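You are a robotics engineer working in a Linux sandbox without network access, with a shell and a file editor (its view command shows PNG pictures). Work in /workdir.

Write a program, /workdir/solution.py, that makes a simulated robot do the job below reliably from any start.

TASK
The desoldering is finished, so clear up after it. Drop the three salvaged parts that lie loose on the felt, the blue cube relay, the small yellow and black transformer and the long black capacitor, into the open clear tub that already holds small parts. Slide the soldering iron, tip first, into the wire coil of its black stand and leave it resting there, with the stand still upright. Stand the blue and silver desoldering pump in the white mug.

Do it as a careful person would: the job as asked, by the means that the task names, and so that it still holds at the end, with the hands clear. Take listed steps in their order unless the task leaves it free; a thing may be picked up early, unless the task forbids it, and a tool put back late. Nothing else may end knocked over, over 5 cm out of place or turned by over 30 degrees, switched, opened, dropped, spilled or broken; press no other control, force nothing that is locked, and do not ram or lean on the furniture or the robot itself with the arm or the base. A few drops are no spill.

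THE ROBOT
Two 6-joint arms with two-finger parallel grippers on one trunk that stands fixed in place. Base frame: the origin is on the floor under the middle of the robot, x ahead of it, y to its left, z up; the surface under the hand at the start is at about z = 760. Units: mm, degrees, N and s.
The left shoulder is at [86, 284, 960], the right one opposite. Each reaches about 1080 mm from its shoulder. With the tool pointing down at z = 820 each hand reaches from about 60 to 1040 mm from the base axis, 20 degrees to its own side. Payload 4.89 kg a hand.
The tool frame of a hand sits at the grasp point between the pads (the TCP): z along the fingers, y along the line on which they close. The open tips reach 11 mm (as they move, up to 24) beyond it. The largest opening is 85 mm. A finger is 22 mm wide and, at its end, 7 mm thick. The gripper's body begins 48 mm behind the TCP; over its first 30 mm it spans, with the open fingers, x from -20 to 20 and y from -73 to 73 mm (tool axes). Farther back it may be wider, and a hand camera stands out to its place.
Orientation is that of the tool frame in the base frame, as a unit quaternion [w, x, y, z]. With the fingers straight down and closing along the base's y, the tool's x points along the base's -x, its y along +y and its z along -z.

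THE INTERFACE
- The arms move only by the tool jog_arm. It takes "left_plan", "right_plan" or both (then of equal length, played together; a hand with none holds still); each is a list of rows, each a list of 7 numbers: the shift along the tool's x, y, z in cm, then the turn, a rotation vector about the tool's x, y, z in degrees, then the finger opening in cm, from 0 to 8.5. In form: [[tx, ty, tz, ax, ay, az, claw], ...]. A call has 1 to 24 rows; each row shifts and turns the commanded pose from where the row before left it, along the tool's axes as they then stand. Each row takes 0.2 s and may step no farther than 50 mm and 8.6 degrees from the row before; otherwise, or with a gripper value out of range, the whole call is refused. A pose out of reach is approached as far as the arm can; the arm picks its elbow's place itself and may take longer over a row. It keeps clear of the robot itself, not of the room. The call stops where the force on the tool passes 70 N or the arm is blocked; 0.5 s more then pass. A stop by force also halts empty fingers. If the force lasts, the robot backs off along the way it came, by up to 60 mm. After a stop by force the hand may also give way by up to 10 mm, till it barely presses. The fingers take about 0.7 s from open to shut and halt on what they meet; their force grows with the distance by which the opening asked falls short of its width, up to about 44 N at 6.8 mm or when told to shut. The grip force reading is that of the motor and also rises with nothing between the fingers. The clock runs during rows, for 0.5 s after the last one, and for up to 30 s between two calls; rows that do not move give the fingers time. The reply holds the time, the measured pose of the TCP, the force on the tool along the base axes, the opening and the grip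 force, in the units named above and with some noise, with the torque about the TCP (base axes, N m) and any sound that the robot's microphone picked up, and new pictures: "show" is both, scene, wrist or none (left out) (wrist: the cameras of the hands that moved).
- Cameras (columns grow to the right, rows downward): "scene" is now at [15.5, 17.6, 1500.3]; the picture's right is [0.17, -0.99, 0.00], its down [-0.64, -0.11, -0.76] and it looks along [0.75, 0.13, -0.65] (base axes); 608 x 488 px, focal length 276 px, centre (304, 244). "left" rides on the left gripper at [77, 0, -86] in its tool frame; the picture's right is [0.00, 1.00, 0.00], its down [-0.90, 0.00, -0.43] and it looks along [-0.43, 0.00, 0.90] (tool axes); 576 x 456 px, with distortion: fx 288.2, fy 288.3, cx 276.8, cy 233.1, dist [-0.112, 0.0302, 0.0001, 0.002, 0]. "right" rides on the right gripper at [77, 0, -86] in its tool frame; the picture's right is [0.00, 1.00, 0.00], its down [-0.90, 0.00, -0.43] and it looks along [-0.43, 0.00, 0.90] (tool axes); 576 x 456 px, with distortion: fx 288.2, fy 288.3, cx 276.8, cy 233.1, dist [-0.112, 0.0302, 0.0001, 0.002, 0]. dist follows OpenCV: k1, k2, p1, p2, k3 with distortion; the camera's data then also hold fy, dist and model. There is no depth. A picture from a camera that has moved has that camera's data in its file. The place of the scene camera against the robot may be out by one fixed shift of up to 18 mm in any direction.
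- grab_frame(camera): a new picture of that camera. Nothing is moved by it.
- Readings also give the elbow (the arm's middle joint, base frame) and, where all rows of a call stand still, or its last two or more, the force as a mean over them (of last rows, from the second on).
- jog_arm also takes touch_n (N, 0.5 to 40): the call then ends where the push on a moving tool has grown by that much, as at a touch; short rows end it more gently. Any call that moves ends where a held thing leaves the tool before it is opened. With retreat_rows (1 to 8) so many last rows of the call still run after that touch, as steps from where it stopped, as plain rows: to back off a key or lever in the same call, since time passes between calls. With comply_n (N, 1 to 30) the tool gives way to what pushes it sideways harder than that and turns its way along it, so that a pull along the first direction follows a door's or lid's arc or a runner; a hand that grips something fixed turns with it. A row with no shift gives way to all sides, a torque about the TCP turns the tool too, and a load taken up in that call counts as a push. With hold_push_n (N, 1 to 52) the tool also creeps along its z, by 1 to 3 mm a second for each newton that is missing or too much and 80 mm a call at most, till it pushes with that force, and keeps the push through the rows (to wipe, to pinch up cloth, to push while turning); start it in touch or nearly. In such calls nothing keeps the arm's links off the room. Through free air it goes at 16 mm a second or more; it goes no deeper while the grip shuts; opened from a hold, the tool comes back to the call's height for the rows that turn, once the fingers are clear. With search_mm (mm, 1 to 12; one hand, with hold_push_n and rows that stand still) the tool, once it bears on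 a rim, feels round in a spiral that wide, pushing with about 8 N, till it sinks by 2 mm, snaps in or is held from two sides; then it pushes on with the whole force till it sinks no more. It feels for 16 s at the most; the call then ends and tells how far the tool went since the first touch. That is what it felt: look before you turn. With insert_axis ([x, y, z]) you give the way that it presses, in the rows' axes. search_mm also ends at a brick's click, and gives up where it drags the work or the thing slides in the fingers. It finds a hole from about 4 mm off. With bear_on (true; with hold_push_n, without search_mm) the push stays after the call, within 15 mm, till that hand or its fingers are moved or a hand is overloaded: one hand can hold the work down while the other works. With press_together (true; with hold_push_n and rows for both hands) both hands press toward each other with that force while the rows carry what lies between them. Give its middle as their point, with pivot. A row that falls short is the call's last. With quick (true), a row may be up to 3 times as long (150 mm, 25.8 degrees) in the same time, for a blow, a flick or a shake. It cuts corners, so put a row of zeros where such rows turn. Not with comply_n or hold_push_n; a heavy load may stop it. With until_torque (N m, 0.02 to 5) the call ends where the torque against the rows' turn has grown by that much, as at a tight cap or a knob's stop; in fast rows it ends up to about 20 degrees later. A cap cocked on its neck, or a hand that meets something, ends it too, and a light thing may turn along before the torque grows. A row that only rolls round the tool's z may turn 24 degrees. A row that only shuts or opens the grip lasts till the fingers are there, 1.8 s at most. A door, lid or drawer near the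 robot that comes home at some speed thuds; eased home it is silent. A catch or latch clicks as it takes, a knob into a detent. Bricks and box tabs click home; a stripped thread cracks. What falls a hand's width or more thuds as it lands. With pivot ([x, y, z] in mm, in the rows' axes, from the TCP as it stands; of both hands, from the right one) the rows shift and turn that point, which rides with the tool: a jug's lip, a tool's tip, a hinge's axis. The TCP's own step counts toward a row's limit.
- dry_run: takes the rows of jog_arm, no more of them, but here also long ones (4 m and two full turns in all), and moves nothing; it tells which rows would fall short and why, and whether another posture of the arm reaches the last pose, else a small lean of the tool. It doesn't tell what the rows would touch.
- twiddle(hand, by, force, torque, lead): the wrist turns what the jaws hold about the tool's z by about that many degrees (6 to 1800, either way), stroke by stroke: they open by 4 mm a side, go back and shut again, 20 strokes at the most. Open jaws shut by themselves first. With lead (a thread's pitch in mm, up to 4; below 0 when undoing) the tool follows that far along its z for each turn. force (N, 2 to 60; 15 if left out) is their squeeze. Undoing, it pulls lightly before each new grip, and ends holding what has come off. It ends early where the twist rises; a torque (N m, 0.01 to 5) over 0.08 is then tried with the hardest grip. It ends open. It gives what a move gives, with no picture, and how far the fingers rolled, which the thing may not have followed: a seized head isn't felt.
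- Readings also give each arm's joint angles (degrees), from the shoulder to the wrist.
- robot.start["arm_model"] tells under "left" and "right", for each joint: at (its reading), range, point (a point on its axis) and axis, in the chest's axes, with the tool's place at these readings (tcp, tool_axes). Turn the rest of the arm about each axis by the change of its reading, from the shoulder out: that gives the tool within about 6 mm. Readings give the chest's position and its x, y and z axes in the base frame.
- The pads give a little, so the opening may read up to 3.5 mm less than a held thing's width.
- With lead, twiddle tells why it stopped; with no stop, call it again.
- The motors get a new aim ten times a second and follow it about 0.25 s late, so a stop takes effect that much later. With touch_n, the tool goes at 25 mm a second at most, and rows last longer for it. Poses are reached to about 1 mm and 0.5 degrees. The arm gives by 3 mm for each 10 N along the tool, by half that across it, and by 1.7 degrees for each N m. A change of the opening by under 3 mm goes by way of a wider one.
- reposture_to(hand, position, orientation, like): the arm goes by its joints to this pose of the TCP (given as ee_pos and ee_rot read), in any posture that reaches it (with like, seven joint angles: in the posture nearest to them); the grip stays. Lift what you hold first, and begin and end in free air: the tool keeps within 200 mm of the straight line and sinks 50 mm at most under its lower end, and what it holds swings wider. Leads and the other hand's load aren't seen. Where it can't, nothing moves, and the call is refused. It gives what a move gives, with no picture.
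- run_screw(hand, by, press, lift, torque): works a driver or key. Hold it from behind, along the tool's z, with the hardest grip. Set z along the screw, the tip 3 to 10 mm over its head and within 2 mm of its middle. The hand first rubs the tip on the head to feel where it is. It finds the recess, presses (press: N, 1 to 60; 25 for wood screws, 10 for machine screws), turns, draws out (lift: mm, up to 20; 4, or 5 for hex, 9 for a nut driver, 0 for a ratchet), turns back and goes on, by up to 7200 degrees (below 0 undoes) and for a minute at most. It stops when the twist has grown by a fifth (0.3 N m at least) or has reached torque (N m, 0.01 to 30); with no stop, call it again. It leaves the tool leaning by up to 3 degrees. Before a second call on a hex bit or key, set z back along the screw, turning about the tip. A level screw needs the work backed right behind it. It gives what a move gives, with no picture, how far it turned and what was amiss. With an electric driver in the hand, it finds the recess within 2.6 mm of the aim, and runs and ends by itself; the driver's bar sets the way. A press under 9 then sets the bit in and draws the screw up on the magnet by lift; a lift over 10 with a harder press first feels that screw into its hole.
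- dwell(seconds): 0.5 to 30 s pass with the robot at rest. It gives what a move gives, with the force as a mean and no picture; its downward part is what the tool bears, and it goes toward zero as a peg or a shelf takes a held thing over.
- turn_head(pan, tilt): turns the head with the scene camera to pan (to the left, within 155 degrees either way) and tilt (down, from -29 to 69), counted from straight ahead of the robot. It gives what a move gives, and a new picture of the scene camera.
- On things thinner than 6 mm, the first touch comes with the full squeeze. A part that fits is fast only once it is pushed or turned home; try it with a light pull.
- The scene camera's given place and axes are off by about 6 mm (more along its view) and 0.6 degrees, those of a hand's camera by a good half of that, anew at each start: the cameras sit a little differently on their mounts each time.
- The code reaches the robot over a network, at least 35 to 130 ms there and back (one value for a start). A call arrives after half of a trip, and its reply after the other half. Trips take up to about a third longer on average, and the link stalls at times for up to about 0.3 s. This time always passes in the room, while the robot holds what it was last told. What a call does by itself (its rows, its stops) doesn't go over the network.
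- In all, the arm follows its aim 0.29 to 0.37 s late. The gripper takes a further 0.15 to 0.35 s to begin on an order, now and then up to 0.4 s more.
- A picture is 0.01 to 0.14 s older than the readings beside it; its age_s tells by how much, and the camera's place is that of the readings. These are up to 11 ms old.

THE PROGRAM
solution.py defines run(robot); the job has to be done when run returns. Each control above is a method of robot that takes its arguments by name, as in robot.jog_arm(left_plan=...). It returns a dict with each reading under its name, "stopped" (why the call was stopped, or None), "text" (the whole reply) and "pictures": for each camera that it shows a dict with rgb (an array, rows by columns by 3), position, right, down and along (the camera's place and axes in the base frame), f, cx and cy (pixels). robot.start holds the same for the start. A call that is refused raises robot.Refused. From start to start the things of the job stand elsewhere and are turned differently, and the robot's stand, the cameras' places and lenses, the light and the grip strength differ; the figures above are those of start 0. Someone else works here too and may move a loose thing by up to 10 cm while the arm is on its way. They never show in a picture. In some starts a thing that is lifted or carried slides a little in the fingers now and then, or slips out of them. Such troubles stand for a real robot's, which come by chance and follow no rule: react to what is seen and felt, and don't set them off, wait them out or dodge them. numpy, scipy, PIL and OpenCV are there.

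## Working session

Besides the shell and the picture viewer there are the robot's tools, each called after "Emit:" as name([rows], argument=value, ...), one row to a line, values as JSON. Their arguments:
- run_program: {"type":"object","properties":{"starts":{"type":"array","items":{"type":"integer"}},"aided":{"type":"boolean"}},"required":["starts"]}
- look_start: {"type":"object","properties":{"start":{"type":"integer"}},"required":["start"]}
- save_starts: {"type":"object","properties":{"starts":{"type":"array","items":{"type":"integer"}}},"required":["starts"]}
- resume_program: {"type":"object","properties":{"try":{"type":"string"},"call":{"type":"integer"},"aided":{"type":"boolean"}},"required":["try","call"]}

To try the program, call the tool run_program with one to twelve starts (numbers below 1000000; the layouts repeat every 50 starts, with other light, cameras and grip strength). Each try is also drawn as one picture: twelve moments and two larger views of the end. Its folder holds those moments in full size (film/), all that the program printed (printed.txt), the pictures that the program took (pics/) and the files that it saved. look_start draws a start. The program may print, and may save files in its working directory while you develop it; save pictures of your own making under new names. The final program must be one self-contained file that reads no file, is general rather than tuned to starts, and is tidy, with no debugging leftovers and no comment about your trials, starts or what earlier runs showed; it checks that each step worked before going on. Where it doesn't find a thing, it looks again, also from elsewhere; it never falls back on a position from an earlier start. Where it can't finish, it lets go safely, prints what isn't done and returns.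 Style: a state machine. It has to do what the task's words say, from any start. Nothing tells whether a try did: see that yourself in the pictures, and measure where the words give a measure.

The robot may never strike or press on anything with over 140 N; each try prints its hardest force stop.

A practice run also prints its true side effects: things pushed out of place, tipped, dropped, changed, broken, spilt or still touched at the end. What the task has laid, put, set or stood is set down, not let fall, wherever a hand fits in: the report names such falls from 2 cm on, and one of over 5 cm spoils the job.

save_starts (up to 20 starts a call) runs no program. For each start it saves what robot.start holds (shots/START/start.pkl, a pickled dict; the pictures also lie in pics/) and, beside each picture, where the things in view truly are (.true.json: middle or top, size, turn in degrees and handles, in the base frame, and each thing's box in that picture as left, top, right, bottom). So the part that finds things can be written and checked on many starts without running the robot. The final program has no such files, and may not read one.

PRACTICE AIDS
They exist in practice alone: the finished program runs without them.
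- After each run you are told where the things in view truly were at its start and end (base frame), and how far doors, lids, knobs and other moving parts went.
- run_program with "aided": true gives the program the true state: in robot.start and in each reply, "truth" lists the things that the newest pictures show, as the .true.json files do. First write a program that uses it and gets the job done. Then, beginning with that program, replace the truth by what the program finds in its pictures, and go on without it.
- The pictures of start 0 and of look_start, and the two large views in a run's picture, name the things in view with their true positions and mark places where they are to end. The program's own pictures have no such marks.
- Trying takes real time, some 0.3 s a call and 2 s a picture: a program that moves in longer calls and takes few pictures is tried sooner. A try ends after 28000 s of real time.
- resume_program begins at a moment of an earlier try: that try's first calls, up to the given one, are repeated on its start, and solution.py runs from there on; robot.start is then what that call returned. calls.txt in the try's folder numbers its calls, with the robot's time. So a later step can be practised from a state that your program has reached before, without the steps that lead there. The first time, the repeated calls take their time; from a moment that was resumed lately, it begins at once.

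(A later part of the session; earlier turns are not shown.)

```bash
cd /workdir && ls -la && wc -l solution.py && diff solution.py dev/sol.py && grep -n "trace\|truth\|open(" solution.py | head
```

```text
total 144
drwxr-xr-x   9 agent agent  4096 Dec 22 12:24 .
drwxr-xr-x  22 root  root   4096 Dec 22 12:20 ..
drwxr-xr-x   3 agent agent  4096 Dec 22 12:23 dev
drwxr-xr-x   2 agent agent  4096 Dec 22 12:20 pics
drwxr-xr-x 216 agent agent 12288 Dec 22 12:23 runs
drwxr-xr-x  42 agent agent  4096 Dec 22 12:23 shots
-rw-r--r--   1 agent agent 90756 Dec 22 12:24 solution.py
drwxr-xr-x   2 agent agent  4096 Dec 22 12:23 src
drwxr-xr-x   3 agent agent  4096 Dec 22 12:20 start0
-rw-r--r--   1 agent agent     0 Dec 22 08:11 trace.txt
drwxr-xr-x   2 agent agent  4096 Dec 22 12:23 view
1785 solution.py
80:    cosine = (np.trace(A[:3, :3].T @ B[:3, :3]) - 1) / 2
981:                self.retrace(hand, np.vstack(legs))
988:    def retrace(self, hand, q):
```

Emit:
run_program(starts=[40,41,42,43,44,45,46,47,48,49])

```text
start 40: the program ran to its end; ended at 385 s after 195 calls; force stops 0; side effects: none; picture: runs/062_start40/film.png
truly, at the start (base frame, mm): small yellow transformer middle [570.0, 230.0, 768.0], turned -90.0 degrees; clear parts tub middle [650.0, 221.0, 788.0], turned 93.0 degrees; blue relay middle [537.0, 310.0, 767.0], turned 97.0 degrees; long black capacitor middle [470.0, 220.0, 766.0], turned -90.0 degrees; soldering iron middle [508.0, -126.0, 771.0], turned -97.0 degrees; iron stand coil top [696.0, 23.0, 803.0], turned -117.0 degrees; blue desoldering pump middle [529.0, 121.0, 770.0], turned -1.0 degrees; mug middle [865.0, 199.0, 807.0], turned -162.0 degrees; soldering iron stand middle [699.0, 8.0, 818.0], turned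 -117.0 degrees; black speaker cabinet middle [611.0, 577.0, 945.0], turned -90.0 degrees; soldering iron heat dial middle [500.0, -183.0, 781.0], turned to 150.0 degrees (shut 0.0, open 250.0); desoldering pump release button middle [524.0, 121.0, 784.0], slid to -0.0 (shut 0.0, open 3.0); desoldering pump plunger middle [565.0, 120.0, 774.0], slid to 45.0 (shut 0.0, open 48.0); brass wool middle [715.0, -150.0, 781.0], slid to -0.0 (shut 0.0, open 14.0); brass wool tip cleaner middle [715.0, -150.0, 775.0], turned -90.0 degrees; rosin lump middle [568.0, 350.0, 764.0], turned -90.0 degrees
truly, at the end (base frame, mm): small yellow transformer middle [643.0, 229.0, 784.0], turned -152.0 degrees; clear parts tub middle [650.0, 221.0, 788.0], turned 93.0 degrees; blue relay middle [661.0, 233.0, 771.0], turned 10.0 degrees; long black capacitor middle [657.0, 208.0, 770.0], turned -69.0 degrees; soldering iron middle [764.0, -11.0, 894.0], turned -27.0 degrees; iron stand coil top [697.0, 24.0, 803.0], turned -117.0 degrees; blue desoldering pump middle [904.0, 213.0, 856.0], turned 28.0 degrees; mug middle [865.0, 199.0, 807.0], turned -162.0 degrees; soldering iron stand middle [700.0, 8.0, 818.0], turned -117.0 degrees; black speaker cabinet middle [611.0, 577.0, 945.0], turned -90.0 degrees; penlight battery middle [450.0, -420.0, 767.0], turned -90.0 degrees; penlight battery middle [490.0, -420.0, 767.0], turned -82.0 degrees; cartridge fuse middle [478.0, -501.0, 763.0], turned -60.0 degrees
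truly, parts that move: soldering iron heat dial turns from 0 (shut) to 250 (open) degrees: 150 at the start, 150 to 150 on the way, 150 at the end; desoldering pump release button slides from 0 (shut) to 3 (open) mm: -0 at the start, -0 to -0 on the way, -0 at the end; desoldering pump plunger slides from 0 (shut) to 48 (open) mm: 45 at the start, 45 to 45 on the way, 45 at the end; brass wool slides from 0 (shut) to 14 (open) mm: -0 at the start, -0 to -0 on the way, -0 at the end; tweezers leg turns from 0 (shut) to 5 (open) degrees: -0 at the start, -0 to -0 on the way, -0 at the end; left bench drawer slides from 0 (shut) to 320 (open) mm: 92 at the start, 92 to 92 on the way, 92 at the end

start 41: the program ran to its end; ended at 1990 s after 897 calls; force stops 0; side effects: tub tipped; tub was pushed out of place; picture: runs/062_start41/film.png
truly, at the start (base frame, mm): small yellow transformer middle [620.0, 130.0, 768.0], turned -90.0 degrees; clear parts tub middle [698.0, 288.0, 788.0], turned -93.0 degrees; blue relay middle [564.0, -5.0, 767.0], turned -66.0 degrees; long black capacitor middle [520.0, 120.0, 766.0], turned -90.0 degrees; soldering iron middle [597.0, -183.0, 771.0], turned 94.0 degrees; iron stand coil top [746.0, -77.0, 803.0], turned -117.0 degrees; blue desoldering pump middle [579.0, 21.0, 770.0], turned -1.0 degrees; mug middle [935.0, 63.0, 807.0], turned -70.0 degrees; soldering iron stand middle [749.0, -92.0, 818.0], turned -117.0 degrees; black speaker cabinet middle [661.0, 477.0, 945.0], turned -90.0 degrees; soldering iron heat dial middle [593.0, -126.0, 781.0], turned to 150.0 degrees (shut 0.0, open 250.0); soldering iron cord middle [572.0, -323.0, 772.0]; desoldering pump release button middle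 [574.0, 21.0, 784.0], slid to -0.0 (shut 0.0, open 3.0); desoldering pump plunger middle [615.0, 20.0, 774.0], slid to 45.0 (shut 0.0, open 48.0); brass wool middle [765.0, -250.0, 781.0], slid to -0.0 (shut 0.0, open 14.0); brass wool tip cleaner middle [765.0, -250.0, 775.0], turned -90.0 degrees
truly, at the end (base frame, mm): small yellow transformer middle [621.0, 129.0, 767.0], turned -89.0 degrees; clear parts tub middle [715.0, 253.0, 804.0], turned -171.0 degrees; blue relay middle [716.0, 238.0, 771.0], turned -40.0 degrees; long black capacitor middle [520.0, 120.0, 766.0], turned -90.0 degrees; soldering iron middle [840.0, 165.0, 771.0], turned 156.0 degrees; iron stand coil top [746.0, -77.0, 803.0], turned -117.0 degrees; blue desoldering pump middle [950.0, 90.0, 856.0], turned 27.0 degrees; mug middle [935.0, 63.0, 807.0], turned -70.0 degrees; soldering iron stand middle [749.0, -92.0, 818.0], turned -117.0 degrees; black speaker cabinet middle [661.0, 477.0, 945.0], turned -90.0 degrees
truly, parts that move: soldering iron heat dial turns from 0 (shut) to 250 (open) degrees: 150 at the start, 150 to 150 on the way, 150 at the end; desoldering pump release button slides from 0 (shut) to 3 (open) mm: -0 at the start, -0 to -0 on the way, -0 at the end; desoldering pump plunger slides from 0 (shut) to 48 (open) mm: 45 at the start, 45 to 45 on the way, 45 at the end; brass wool slides from 0 (shut) to 14 (open) mm: -0 at the start, -0 to -0 on the way, -0 at the end; tweezers leg turns from 0 (shut) to 5 (open) degrees: -0 at the start, -0 to -0 on the way, -0 at the end; bench vice jaw slides from 0 (shut) to 80 (open) mm: -0 at the start, -0 to -0 on the way, -0 at the end; left bench drawer slides from 0 (shut) to 320 (open) mm: 92 at the start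, 92 to 92 on the way, 92 at the end
back_out: the transformer did not come to bear in the tub
relocate: the tub was not found
relocate: the tub was not found
relocate: the tub was not found
relocate: the tub was not found
relocate: the tub was not found
relocate: the tub was not found
relocate: the tub was not found
relocate: the tub was not found
relocate: the tub was not found
relocate: the tub was not found
relocate: the tub was not found
relocate: the tub was not found
relocate: the tub was not found
approach: the iron is no longer there
approach: the iron is no longer there
grasp: the fingers met something on the way to the iron
grasp: the fingers met something on the way to the iron
grasp: the fingers met something on the way to the iron
grasp: the fingers met something on the way to the iron
grasp: the fingers met something on the way to the iron
Not done: the transformer into the tub
Not done: the capacitor into the tub
Not done: the soldering iron into its stand

start 42: the program ran to its end; ended at 426 s after 203 calls; force stops 0; side effects: none; picture: runs/062_start42/film.png
truly, at the start (base frame, mm): small yellow transformer middle [670.0, 180.0, 768.0], turned -90.0 degrees; clear parts tub middle [799.0, 262.0, 788.0], turned -51.0 degrees; blue relay middle [619.0, 164.0, 767.0], turned -90.0 degrees; long black capacitor middle [570.0, 170.0, 766.0], turned -90.0 degrees; soldering iron middle [577.0, -86.0, 771.0], turned -33.0 degrees; iron stand coil top [796.0, -27.0, 803.0], turned -117.0 degrees; blue desoldering pump middle [629.0, 71.0, 770.0], turned -1.0 degrees; mug middle [871.0, 120.0, 807.0], turned -90.0 degrees; soldering iron stand middle [799.0, -42.0, 818.0], turned -117.0 degrees; soldering iron heat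 dial middle [625.0, -117.0, 781.0], turned to 150.0 degrees (shut 0.0, open 250.0); desoldering pump release button middle [624.0, 71.0, 784.0], slid to -0.0 (shut 0.0, open 3.0); desoldering pump plunger middle [665.0, 70.0, 774.0], slid to 45.0 (shut 0.0, open 48.0); black speaker cabinet middle [711.0, 527.0, 945.0], turned -90.0 degrees; repair note middle [500.0, -223.0, 693.0]; brass wool middle [815.0, -200.0, 781.0], slid to -0.0 (shut 0.0, open 14.0); soldering iron cord middle [733.0, -313.0, 767.0]
truly, at the end (base frame, mm): small yellow transformer middle [814.0, 284.0, 776.0], turned -108.0 degrees; clear parts tub middle [799.0, 259.0, 788.0], turned -50.0 degrees; blue relay middle [827.0, 267.0, 772.0], turned 46.0 degrees; long black capacitor middle [789.0, 265.0, 770.0], turned -4.0 degrees; soldering iron middle [863.0, -60.0, 894.0], turned -27.0 degrees; iron stand coil top [796.0, -26.0, 803.0], turned -116.0 degrees; blue desoldering pump middle [879.0, 160.0, 856.0], turned 78.0 degrees; mug middle [871.0, 120.0, 807.0], turned -90.0 degrees; soldering iron stand middle [799.0, -41.0, 818.0], turned -116.0 degrees; black speaker cabinet middle [711.0, 527.0, 945.0], turned -90.0 degrees
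truly, parts that move: soldering iron heat dial turns from 0 (shut) to 250 (open) degrees: 150 at the start, 150 to 150 on the way, 150 at the end; desoldering pump release button slides from 0 (shut) to 3 (open) mm: -0 at the start, -0 to -0 on the way, -0 at the end; desoldering pump plunger slides from 0 (shut) to 48 (open) mm: 45 at the start, 45 to 45 on the way, 45 at the end; brass wool slides from 0 (shut) to 14 (open) mm: -0 at the start, -0 to -0 on the way, -0 at the end; tweezers leg turns from 0 (shut) to 5 (open) degrees: -0 at the start, -0 to -0 on the way, -0 at the end

start 43: the program ran to its end; ended at 405 s after 196 calls; force stops 0; side effects: none; picture: runs/062_start43/film.png
truly, at the start (base frame, mm): small yellow transformer middle [670.0, 230.0, 768.0], turned -90.0 degrees; clear parts tub middle [775.0, 318.0, 788.0], turned 107.0 degrees; blue relay middle [639.0, 196.0, 767.0], turned 78.0 degrees; long black capacitor middle [570.0, 220.0, 766.0], turned -90.0 degrees; soldering iron middle [654.0, -127.0, 771.0], turned -98.0 degrees; iron stand coil top [796.0, 23.0, 803.0], turned -117.0 degrees; blue desoldering pump middle [629.0, 121.0, 770.0], turned -1.0 degrees; mug middle [955.0, 183.0, 807.0], turned 33.0 degrees; soldering iron stand middle [799.0, 8.0, 818.0], turned -117.0 degrees; black speaker cabinet middle [711.0, 578.0, 945.0], turned -90.0 degrees; soldering iron heat dial middle [646.0, -184.0, 781.0], turned to 150.0 degrees (shut 0.0, open 250.0); rosin lump middle [668.0, 350.0, 764.0], turned -90.0 degrees; desoldering pump release button middle [624.0, 121.0, 784.0], slid to -0.0 (shut 0.0, open 3.0); pale yellow disc capacitor middle [764.0, 337.0, 776.0], turned 127.0 degrees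; desoldering pump plunger middle [665.0, 120.0, 774.0], slid to 45.0 (shut 0.0, open 48.0); dark purple capacitor middle [766.0, 317.0, 770.0], turned 157.0 degrees
truly, at the end (base frame, mm): small yellow transformer middle [776.0, 337.0, 775.0], turned -105.0 degrees; clear parts tub middle [777.0, 319.0, 788.0], turned 106.0 degrees; blue relay middle [796.0, 334.0, 774.0], turned 80.0 degrees; long black capacitor middle [782.0, 312.0, 777.0], turned -154.0 degrees; soldering iron middle [863.0, -11.0, 894.0], turned -27.0 degrees; iron stand coil top [795.0, 23.0, 803.0], turned -117.0 degrees; blue desoldering pump middle [954.0, 192.0, 856.0], turned 53.0 degrees; mug middle [955.0, 183.0, 807.0], turned 33.0 degrees; soldering iron stand middle [799.0, 8.0, 818.0], turned -117.0 degrees; black speaker cabinet middle [711.0, 578.0, 945.0], turned -90.0 degrees
truly, parts that move: soldering iron heat dial turns from 0 (shut) to 250 (open) degrees: 150 at the start, 150 to 150 on the way, 150 at the end; desoldering pump release button slides from 0 (shut) to 3 (open) mm: -0 at the start, -0 to -0 on the way, -0 at the end; desoldering pump plunger slides from 0 (shut) to 48 (open) mm: 45 at the start, 45 to 45 on the way, 45 at the end; brass wool slides from 0 (shut) to 14 (open) mm: -0 at the start, -0 to -0 on the way, -0 at the end; tweezers leg turns from 0 (shut) to 5 (open) degrees: -0 at the start, -0 to -0 on the way, -0 at the end; left bench drawer slides from 0 (shut) to 320 (open) mm: 92 at the start, 92 to 92 on the way, 92 at the end

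start 44: the program ran to its end; ended at 399 s after 189 calls; force stops 0; side effects: none; picture: runs/062_start44/film.png
truly, at the start (base frame, mm): small yellow transformer middle [620.0, 230.0, 768.0], turned -90.0 degrees; clear parts tub middle [739.0, 305.0, 788.0], turned -131.0 degrees; blue relay middle [487.0, 308.0, 767.0], turned 22.0 degrees; long black capacitor middle [520.0, 220.0, 766.0], turned -90.0 degrees; soldering iron middle [537.0, -178.0, 771.0], turned -133.0 degrees; iron stand coil top [746.0, 23.0, 803.0], turned -117.0 degrees; blue desoldering pump middle [579.0, 121.0, 770.0], turned -1.0 degrees; mug middle [894.0, 172.0, 807.0], turned -10.0 degrees; soldering iron stand middle [749.0, 8.0, 818.0], turned -117.0 degrees; soldering iron heat dial middle [498.0, -220.0, 780.0], turned to 150.0 degrees (shut 0.0, open 250.0); desoldering pump release button middle [574.0, 121.0, 784.0], slid to -0.0 (shut 0.0, open 3.0); desoldering pump plunger middle [615.0, 120.0, 774.0], slid to 45.0 (shut 0.0, open 48.0); brass wool middle [765.0, -150.0, 781.0], slid to -0.0 (shut 0.0, open 14.0); brass wool tip cleaner middle [765.0, -150.0, 775.0], turned -90.0 degrees; black speaker cabinet middle [661.0, 577.0, 945.0], turned -90.0 degrees; soldering iron cord middle [612.0, -294.0, 767.0]
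truly, at the end (base frame, mm): small yellow transformer middle [731.0, 335.0, 779.0], turned -64.0 degrees; clear parts tub middle [739.0, 306.0, 788.0], turned -132.0 degrees; blue relay middle [742.0, 319.0, 771.0], turned 43.0 degrees; long black capacitor middle [734.0, 307.0, 785.0], turned 1.0 degrees; soldering iron middle [815.0, -12.0, 895.0], turned -27.0 degrees; iron stand coil top [746.0, 23.0, 803.0], turned -117.0 degrees; blue desoldering pump middle [886.0, 196.0, 856.0], turned 65.0 degrees; mug middle [894.0, 172.0, 807.0], turned -10.0 degrees; soldering iron stand middle [750.0, 8.0, 818.0], turned -117.0 degrees; black speaker cabinet middle [661.0, 577.0, 945.0], turned -90.0 degrees; penlight battery middle [500.0, -420.0, 767.0], turned -90.0 degrees; penlight battery middle [540.0, -420.0, 767.0], turned -82.0 degrees
truly, parts that move: soldering iron heat dial turns from 0 (shut) to 250 (open) degrees: 150 at the start, 150 to 150 on the way, 150 at the end; desoldering pump release button slides from 0 (shut) to 3 (open) mm: -0 at the start, -0 to -0 on the way, -0 at the end; desoldering pump plunger slides from 0 (shut) to 48 (open) mm: 45 at the start, 45 to 45 on the way, 45 at the end; brass wool slides from 0 (shut) to 14 (open) mm: -0 at the start, -0 to -0 on the way, -0 at the end; tweezers leg turns from 0 (shut) to 5 (open) degrees: -0 at the start, -0 to -0 on the way, -0 at the end; left bench drawer slides from 0 (shut) to 320 (open) mm: 92 at the start, 92 to 92 on the way, 92 at the end

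start 45: the program ran to its end; ended at 464 s after 215 calls; force stops 0; side effects: none; picture: runs/062_start45/film.png
truly, at the start (base frame, mm): small yellow transformer middle [570.0, 230.0, 768.0], turned -90.0 degrees; clear parts tub middle [664.0, 250.0, 788.0], turned -100.0 degrees; blue relay middle [614.0, 368.0, 767.0], turned 142.0 degrees; long black capacitor middle [470.0, 220.0, 766.0], turned -90.0 degrees; soldering iron middle [517.0, -152.0, 771.0], turned -119.0 degrees; iron stand coil top [696.0, 23.0, 803.0], turned -117.0 degrees; blue desoldering pump middle [529.0, 121.0, 770.0], turned -1.0 degrees; mug middle [837.0, 188.0, 807.0], turned 70.0 degrees; soldering iron stand middle [699.0, 8.0, 818.0], turned -117.0 degrees; black speaker cabinet middle [611.0, 578.0, 945.0], turned -90.0 degrees; soldering iron heat dial middle [490.0, -202.0, 781.0], turned to 150.0 degrees (shut 0.0, open 250.0); desoldering pump release button middle [524.0, 121.0, 784.0], slid to -0.0 (shut 0.0, open 3.0); desoldering pump plunger middle [565.0, 120.0, 774.0], slid to 45.0 (shut 0.0, open 48.0); rosin lump middle [568.0, 350.0, 764.0], turned -90.0 degrees; small yellow capacitor middle [646.0, 272.0, 766.0], turned -92.0 degrees; pale yellow disc capacitor middle [665.0, 228.0, 776.0], turned -80.0 degrees
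truly, at the end (base frame, mm): small yellow transformer middle [657.0, 267.0, 774.0], turned -161.0 degrees; clear parts tub middle [664.0, 250.0, 788.0], turned -100.0 degrees; blue relay middle [687.0, 232.0, 772.0], turned -38.0 degrees; long black capacitor middle [648.0, 244.0, 773.0], turned -39.0 degrees; soldering iron middle [763.0, -10.0, 894.0], turned -27.0 degrees; iron stand coil top [695.0, 24.0, 803.0], turned -117.0 degrees; blue desoldering pump middle [843.0, 191.0, 856.0], turned 60.0 degrees; mug middle [837.0, 188.0, 807.0], turned 70.0 degrees; soldering iron stand middle [699.0, 9.0, 818.0], turned -117.0 degrees; black speaker cabinet middle [611.0, 578.0, 945.0], turned -90.0 degrees; penlight battery middle [450.0, -420.0, 767.0], turned -90.0 degrees; penlight battery middle [490.0, -420.0, 767.0], turned -82.0 degrees; cartridge fuse middle [479.0, -501.0, 763.0], turned -60.0 degrees
truly, parts that move: soldering iron heat dial turns from 0 (shut) to 250 (open) degrees: 150 at the start, 150 to 150 on the way, 150 at the end; desoldering pump release button slides from 0 (shut) to 3 (open) mm: -0 at the start, -0 to -0 on the way, -0 at the end; desoldering pump plunger slides from 0 (shut) to 48 (open) mm: 45 at the start, 45 to 45 on the way, 45 at the end; brass wool slides from 0 (shut) to 14 (open) mm: -0 at the start, -0 to -0 on the way, -0 at the end; tweezers leg turns from 0 (shut) to 5 (open) degrees: -0 at the start, -0 to -0 on the way, -0 at the end; left bench drawer slides from 0 (shut) to 320 (open) mm: 92 at the start, 92 to 92 on the way, 92 at the end

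start 46: the program ran to its end; ended at 420 s after 199 calls; force stops 0; side effects: none; picture: runs/062_start46/film.png
truly, at the start (base frame, mm): small yellow transformer middle [670.0, 180.0, 768.0], turned -90.0 degrees; clear parts tub middle [787.0, 271.0, 788.0], turned 135.0 degrees; blue relay middle [573.0, 109.0, 767.0], turned -135.0 degrees; long black capacitor middle [570.0, 170.0, 766.0], turned -90.0 degrees; soldering iron middle [581.0, -83.0, 771.0], turned 55.0 degrees; iron stand coil top [796.0, -27.0, 803.0], turned -117.0 degrees; blue desoldering pump middle [629.0, 71.0, 770.0], turned -1.0 degrees; mug middle [980.0, 123.0, 807.0], turned 94.0 degrees; soldering iron stand middle [799.0, -42.0, 818.0], turned -117.0 degrees; black speaker cabinet middle [711.0, 528.0, 945.0], turned -90.0 degrees; rosin lump middle [668.0, 300.0, 764.0], turned -90.0 degrees; desoldering pump release button middle [624.0, 71.0, 784.0], slid to -0.0 (shut 0.0, open 3.0); soldering iron heat dial middle [614.0, -36.0, 780.0], turned to 150.0 degrees (shut 0.0, open 250.0); pale yellow disc capacitor middle [769.0, 283.0, 776.0], turned 155.0 degrees; desoldering pump plunger middle [665.0, 70.0, 774.0], slid to 45.0 (shut 0.0, open 48.0)
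truly, at the end (base frame, mm): small yellow transformer middle [799.0, 269.0, 770.0], turned 170.0 degrees; clear parts tub middle [786.0, 270.0, 788.0], turned 136.0 degrees; blue relay middle [799.0, 295.0, 774.0], turned -117.0 degrees; long black capacitor middle [791.0, 280.0, 784.0], turned -20.0 degrees; soldering iron middle [864.0, -62.0, 895.0], turned -27.0 degrees; iron stand coil top [796.0, -27.0, 803.0], turned -117.0 degrees; blue desoldering pump middle [1003.0, 113.0, 856.0], turned 19.0 degrees; mug middle [980.0, 123.0, 807.0], turned 95.0 degrees; soldering iron stand middle [799.0, -43.0, 818.0], turned -117.0 degrees; black speaker cabinet middle [711.0, 528.0, 945.0], turned -90.0 degrees
truly, parts that move: desoldering pump release button slides from 0 (shut) to 3 (open) mm: -0 at the start, -0 to -0 on the way, -0 at the end; soldering iron heat dial turns from 0 (shut) to 250 (open) degrees: 150 at the start, 150 to 150 on the way, 150 at the end; desoldering pump plunger slides from 0 (shut) to 48 (open) mm: 45 at the start, 45 to 45 on the way, 45 at the end; brass wool slides from 0 (shut) to 14 (open) mm: -0 at the start, -0 to -0 on the way, -0 at the end; tweezers leg turns from 0 (shut) to 5 (open) degrees: -0 at the start, -0 to -0 on the way, -0 at the end

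start 47: the program ran to its end; ended at 520 s after 265 calls; force stops 1, the hardest at 88 N; side effects: iron was dropped, not set down; picture: runs/062_start47/film.png
truly, at the start (base frame, mm): small yellow transformer middle [670.0, 130.0, 768.0], turned -90.0 degrees; clear parts tub middle [762.0, 246.0, 788.0], turned 81.0 degrees; blue relay middle [700.0, 162.0, 767.0], turned 87.0 degrees; long black capacitor middle [570.0, 120.0, 766.0], turned -90.0 degrees; soldering iron middle [595.0, -308.0, 771.0], turned -100.0 degrees; iron stand coil top [796.0, -77.0, 803.0], turned -117.0 degrees; blue desoldering pump middle [629.0, 21.0, 770.0], turned -1.0 degrees; mug middle [805.0, 77.0, 807.0], turned -103.0 degrees; soldering iron stand middle [799.0, -92.0, 818.0], turned -117.0 degrees; black speaker cabinet middle [711.0, 478.0, 945.0], turned -90.0 degrees; rosin lump middle [668.0, 250.0, 764.0], turned -90.0 degrees; soldering iron heat dial middle [585.0, -364.0, 780.0], turned to 150.0 degrees (shut 0.0, open 250.0); desoldering pump release button middle [624.0, 21.0, 784.0], slid to -0.0 (shut 0.0, open 3.0); desoldering pump plunger middle [665.0, 20.0, 774.0], slid to 45.0 (shut 0.0, open 48.0); dark green capacitor middle [747.0, 273.0, 770.0], turned 81.0 degrees; black capacitor middle [742.0, 225.0, 770.0], turned -154.0 degrees
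truly, at the end (base frame, mm): small yellow transformer middle [772.0, 233.0, 770.0], turned -32.0 degrees; clear parts tub middle [764.0, 246.0, 788.0], turned 80.0 degrees; blue relay middle [786.0, 248.0, 773.0], turned 115.0 degrees; long black capacitor middle [762.0, 244.0, 776.0], turned -24.0 degrees; soldering iron middle [738.0, -289.0, 771.0], turned -107.0 degrees; iron stand coil top [796.0, -77.0, 803.0], turned -117.0 degrees; blue desoldering pump middle [829.0, 82.0, 856.0], turned -31.0 degrees; mug middle [805.0, 77.0, 807.0], turned -103.0 degrees; soldering iron stand middle [799.0, -92.0, 818.0], turned -117.0 degrees; black speaker cabinet middle [711.0, 478.0, 945.0], turned -90.0 degrees
truly, parts that move: soldering iron heat dial turns from 0 (shut) to 250 (open) degrees: 150 at the start, 150 to 150 on the way, 150 at the end; desoldering pump release button slides from 0 (shut) to 3 (open) mm: -0 at the start, -0 to -0 on the way, -0 at the end; desoldering pump plunger slides from 0 (shut) to 48 (open) mm: 45 at the start, 45 to 45 on the way, 45 at the end; brass wool slides from 0 (shut) to 14 (open) mm: -0 at the start, -0 to -0 on the way, -0 at the end; tweezers leg turns from 0 (shut) to 5 (open) degrees: -0 at the start, -0 to -0 on the way, -0 at the end; left bench drawer slides from 0 (shut) to 320 (open) mm: 92 at the start, 14.8 to 92 on the way, 14.9 at the end
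hoist: the right hand was held back
carry: stopped in row 12 (right hand): the held thing left the tool; the commanded pose is now the measured one
hoist: the right hand was held back
carry: stopped in row 11 (right hand): the held thing left the tool; the commanded pose is now the measured one
hoist: stopped in row 18 (right hand): the held thing left the tool; the commanded pose is now the measured one
hoist: the right hand was held back
carry: stopped in row 11 (right hand): the force on the tool passed its limit at 88 N (the readings are from after the stop); the commanded pose is now the measured one
Not done: the soldering iron into its stand

start 48: the program ran to its end; ended at 423 s after 201 calls; force stops 0; side effects: none; picture: runs/062_start48/film.png
truly, at the start (base frame, mm): small yellow transformer middle [670.0, 180.0, 768.0], turned -90.0 degrees; clear parts tub middle [765.0, 158.0, 788.0], turned -96.0 degrees; blue relay middle [525.0, 290.0, 767.0], turned -132.0 degrees; long black capacitor middle [570.0, 170.0, 766.0], turned -90.0 degrees; soldering iron middle [550.0, -140.0, 771.0], turned -98.0 degrees; iron stand coil top [796.0, -27.0, 803.0], turned -117.0 degrees; blue desoldering pump middle [629.0, 71.0, 770.0], turned -1.0 degrees; mug middle [767.0, 312.0, 807.0], turned 100.0 degrees; soldering iron stand middle [799.0, -42.0, 818.0], turned -117.0 degrees; soldering iron heat dial middle [542.0, -197.0, 780.0], turned to 150.0 degrees (shut 0.0, open 250.0); black speaker cabinet middle [711.0, 527.0, 945.0], turned -90.0 degrees; desoldering pump release button middle [624.0, 71.0, 784.0], slid to -0.0 (shut 0.0, open 3.0); desoldering pump plunger middle [665.0, 70.0, 774.0], slid to 45.0 (shut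 0.0, open 48.0); soldering iron cord middle [670.0, -334.0, 766.0]; repair note middle [500.0, -223.0, 693.0]; brass wool middle [815.0, -200.0, 781.0], slid to -0.0 (shut 0.0, open 14.0)
truly, at the end (base frame, mm): small yellow transformer middle [773.0, 172.0, 774.0], turned -57.0 degrees; clear parts tub middle [765.0, 158.0, 788.0], turned -96.0 degrees; blue relay middle [788.0, 139.0, 771.0], turned 45.0 degrees; long black capacitor middle [755.0, 154.0, 770.0], turned -17.0 degrees; soldering iron middle [862.0, -60.0, 894.0], turned -27.0 degrees; iron stand coil top [795.0, -25.0, 803.0], turned -117.0 degrees; blue desoldering pump middle [778.0, 317.0, 856.0], turned 71.0 degrees; mug middle [767.0, 312.0, 807.0], turned 100.0 degrees; soldering iron stand middle [798.0, -40.0, 818.0], turned -117.0 degrees; black speaker cabinet middle [711.0, 527.0, 945.0], turned -90.0 degrees
truly, parts that move: soldering iron heat dial turns from 0 (shut) to 250 (open) degrees: 150 at the start, 150 to 150 on the way, 150 at the end; desoldering pump release button slides from 0 (shut) to 3 (open) mm: -0 at the start, -0 to -0 on the way, -0 at the end; desoldering pump plunger slides from 0 (shut) to 48 (open) mm: 45 at the start, 45 to 45 on the way, 45 at the end; brass wool slides from 0 (shut) to 14 (open) mm: -0 at the start, -0 to -0 on the way, -0 at the end; left bench drawer slides from 0 (shut) to 320 (open) mm: 92 at the start, 92 to 92 on the way, 92 at the end; tweezers leg turns from 0 (shut) to 5 (open) degrees: -0 at the start, -0 to -0 on the way, -0 at the end

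start 49: the program ran to its end; ended at 479 s after 237 calls; force stops 0; side effects: none; picture: runs/062_start49/film.png
truly, at the start (base frame, mm): small yellow transformer middle [670.0, 180.0, 768.0], turned -90.0 degrees; clear parts tub middle [792.0, 264.0, 788.0], turned -75.0 degrees; blue relay middle [631.0, 138.0, 767.0], turned 35.0 degrees; long black capacitor middle [570.0, 170.0, 766.0], turned -90.0 degrees; soldering iron middle [554.0, -131.0, 771.0], turned 70.0 degrees; iron stand coil top [796.0, -27.0, 803.0], turned -117.0 degrees; blue desoldering pump middle [629.0, 71.0, 770.0], turned -6.0 degrees; mug middle [840.0, 108.0, 807.0], turned 169.0 degrees; soldering iron stand middle [799.0, -42.0, 818.0], turned -117.0 degrees; soldering iron heat dial middle [573.0, -77.0, 780.0], turned to 150.0 degrees (shut 0.0, open 250.0); black speaker cabinet middle [711.0, 527.0, 945.0], turned -90.0 degrees; soldering iron cord middle [617.0, -257.0, 764.0]; rosin lump middle [668.0, 300.0, 764.0], turned -90.0 degrees; desoldering pump release button middle [624.0, 71.0, 784.0], slid to -0.0 (shut 0.0, open 3.0); desoldering pump plunger middle [664.0, 67.0, 774.0], slid to 45.0 (shut 0.0, open 48.0); repair note middle [500.0, -223.0, 693.0]
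truly, at the end (base frame, mm): small yellow transformer middle [779.0, 261.0, 770.0], turned -23.0 degrees; clear parts tub middle [791.0, 264.0, 788.0], turned -75.0 degrees; blue relay middle [800.0, 281.0, 777.0], turned -2.0 degrees; long black capacitor middle [780.0, 280.0, 780.0], turned 179.0 degrees; soldering iron middle [858.0, -59.0, 896.0], turned -27.0 degrees; iron stand coil top [790.0, -24.0, 803.0], turned -117.0 degrees; blue desoldering pump middle [869.0, 126.0, 856.0], turned 73.0 degrees; mug middle [840.0, 108.0, 807.0], turned 169.0 degrees; soldering iron stand middle [793.0, -39.0, 818.0], turned -117.0 degrees; black speaker cabinet middle [711.0, 527.0, 945.0], turned -90.0 degrees
truly, parts that move: soldering iron heat dial turns from 0 (shut) to 250 (open) degrees: 150 at the start, 150 to 150 on the way, 150 at the end; desoldering pump release button slides from 0 (shut) to 3 (open) mm: -0 at the start, -0 to -0 on the way, -0 at the end; desoldering pump plunger slides from 0 (shut) to 48 (open) mm: 45 at the start, 45 to 45 on the way, 45 at the end; brass wool slides from 0 (shut) to 14 (open) mm: -0 at the start, -0 to -0 on the way, -0 at the end; tweezers leg turns from 0 (shut) to 5 (open) degrees: -0 at the start, -0 to -0 on the way, -0 at the end
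hoist: stopped in row 7 (right hand): the held thing left the tool; the commanded pose is now the measured one
```

View /workdir/runs/062_start41/film.png

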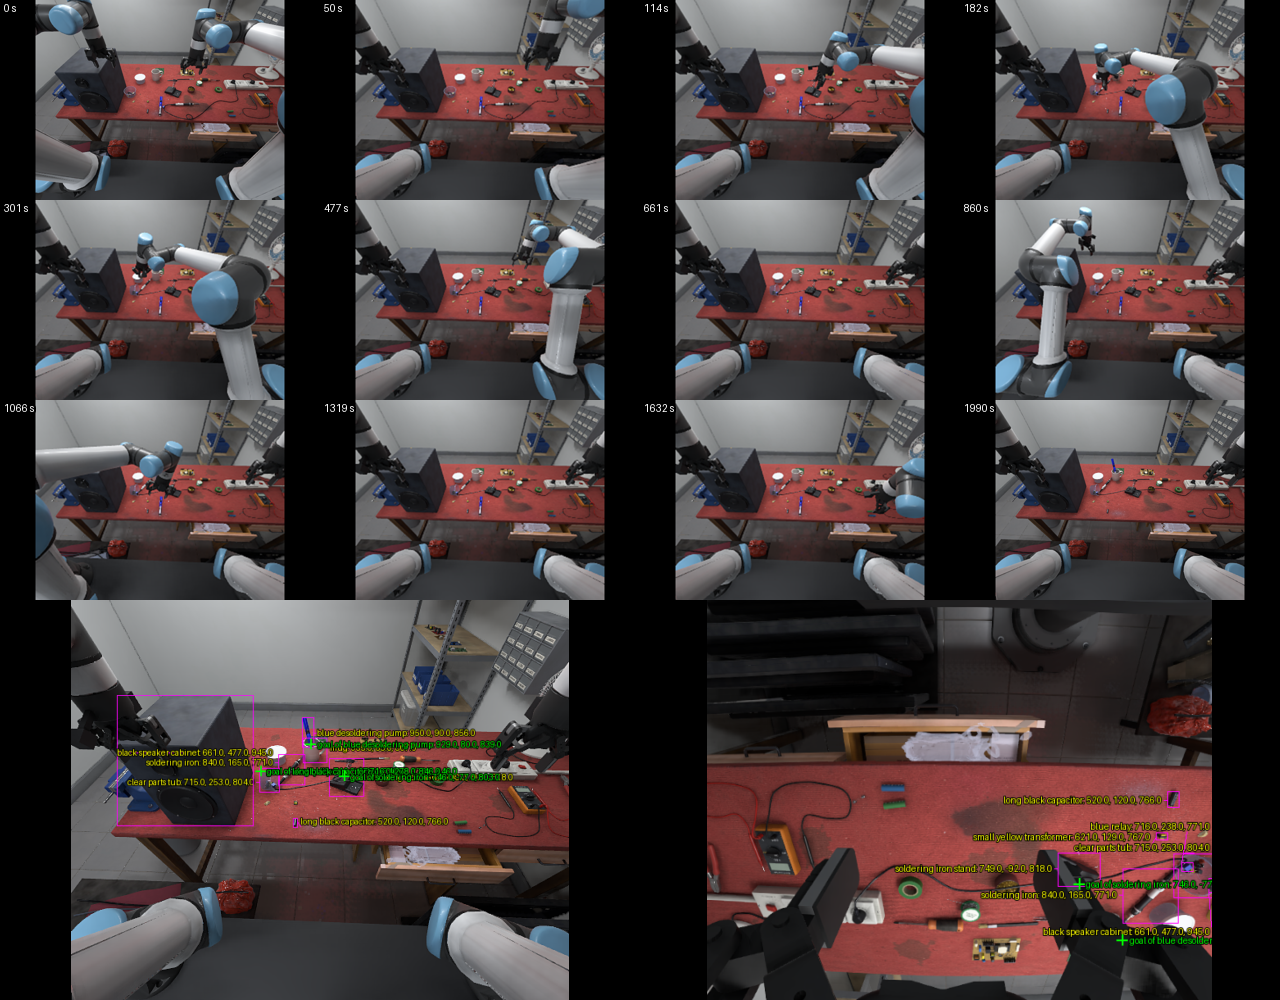

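View /workdir/runs/062_start47/film.png

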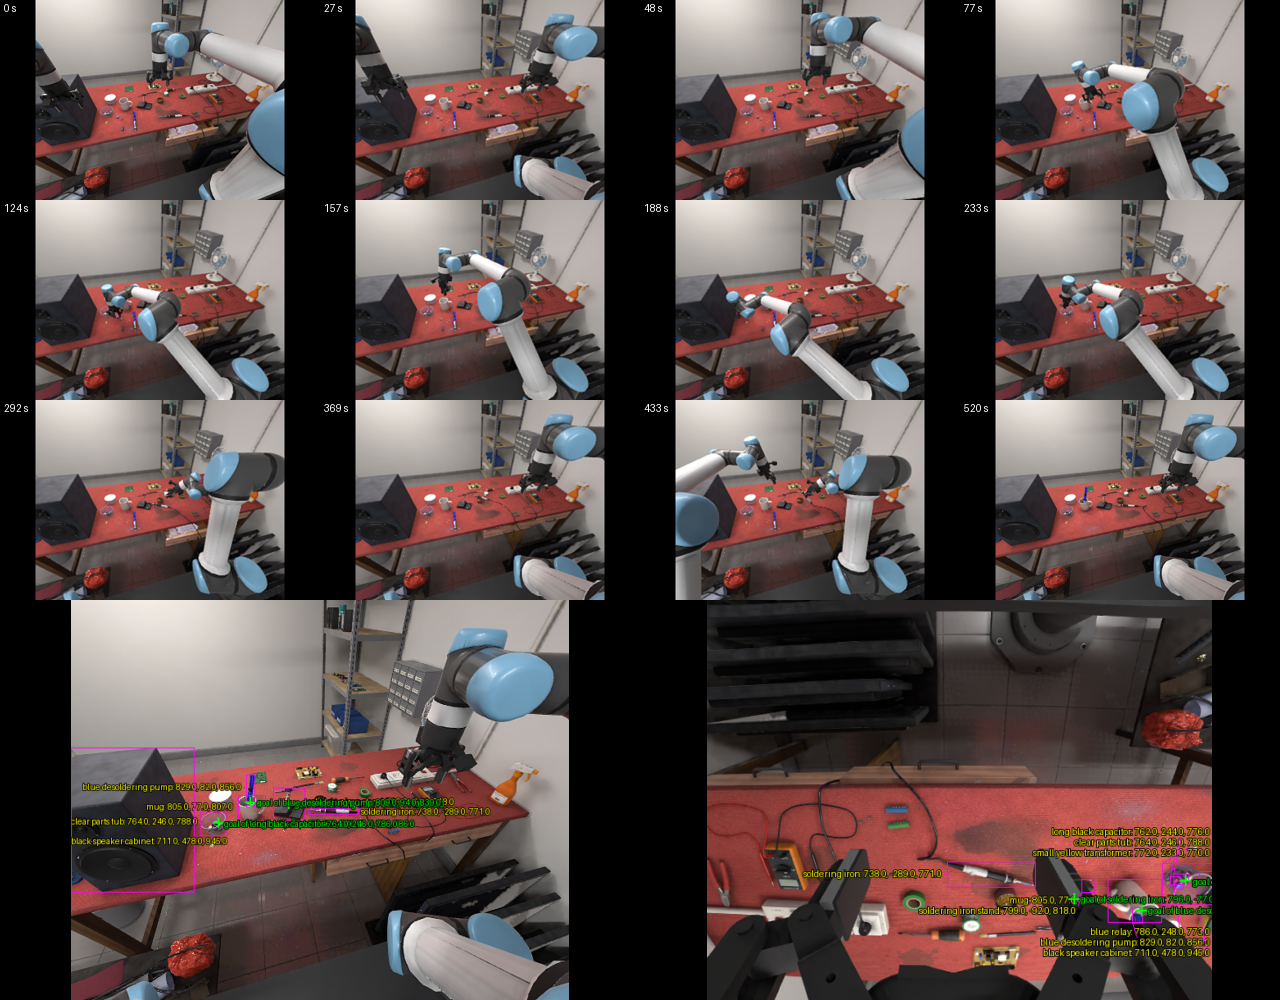

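```bash
cd /workdir && wc -l src/*.py && ls runs/062_start41 && ls runs/062_start41/pics | wc -l && cp solution.py dev/final_v2.py
```

```text
  132 src/a_base.py
  166 src/b_arm.py
  153 src/c_view.py
  345 src/d_things.py
  230 src/e_robot.py
  181 src/f_bench.py
  150 src/g_chores.py
  423 src/h_job.py
 1780 total
calls.txt
film
film.png
pics
printed.txt
solution.py
544
```

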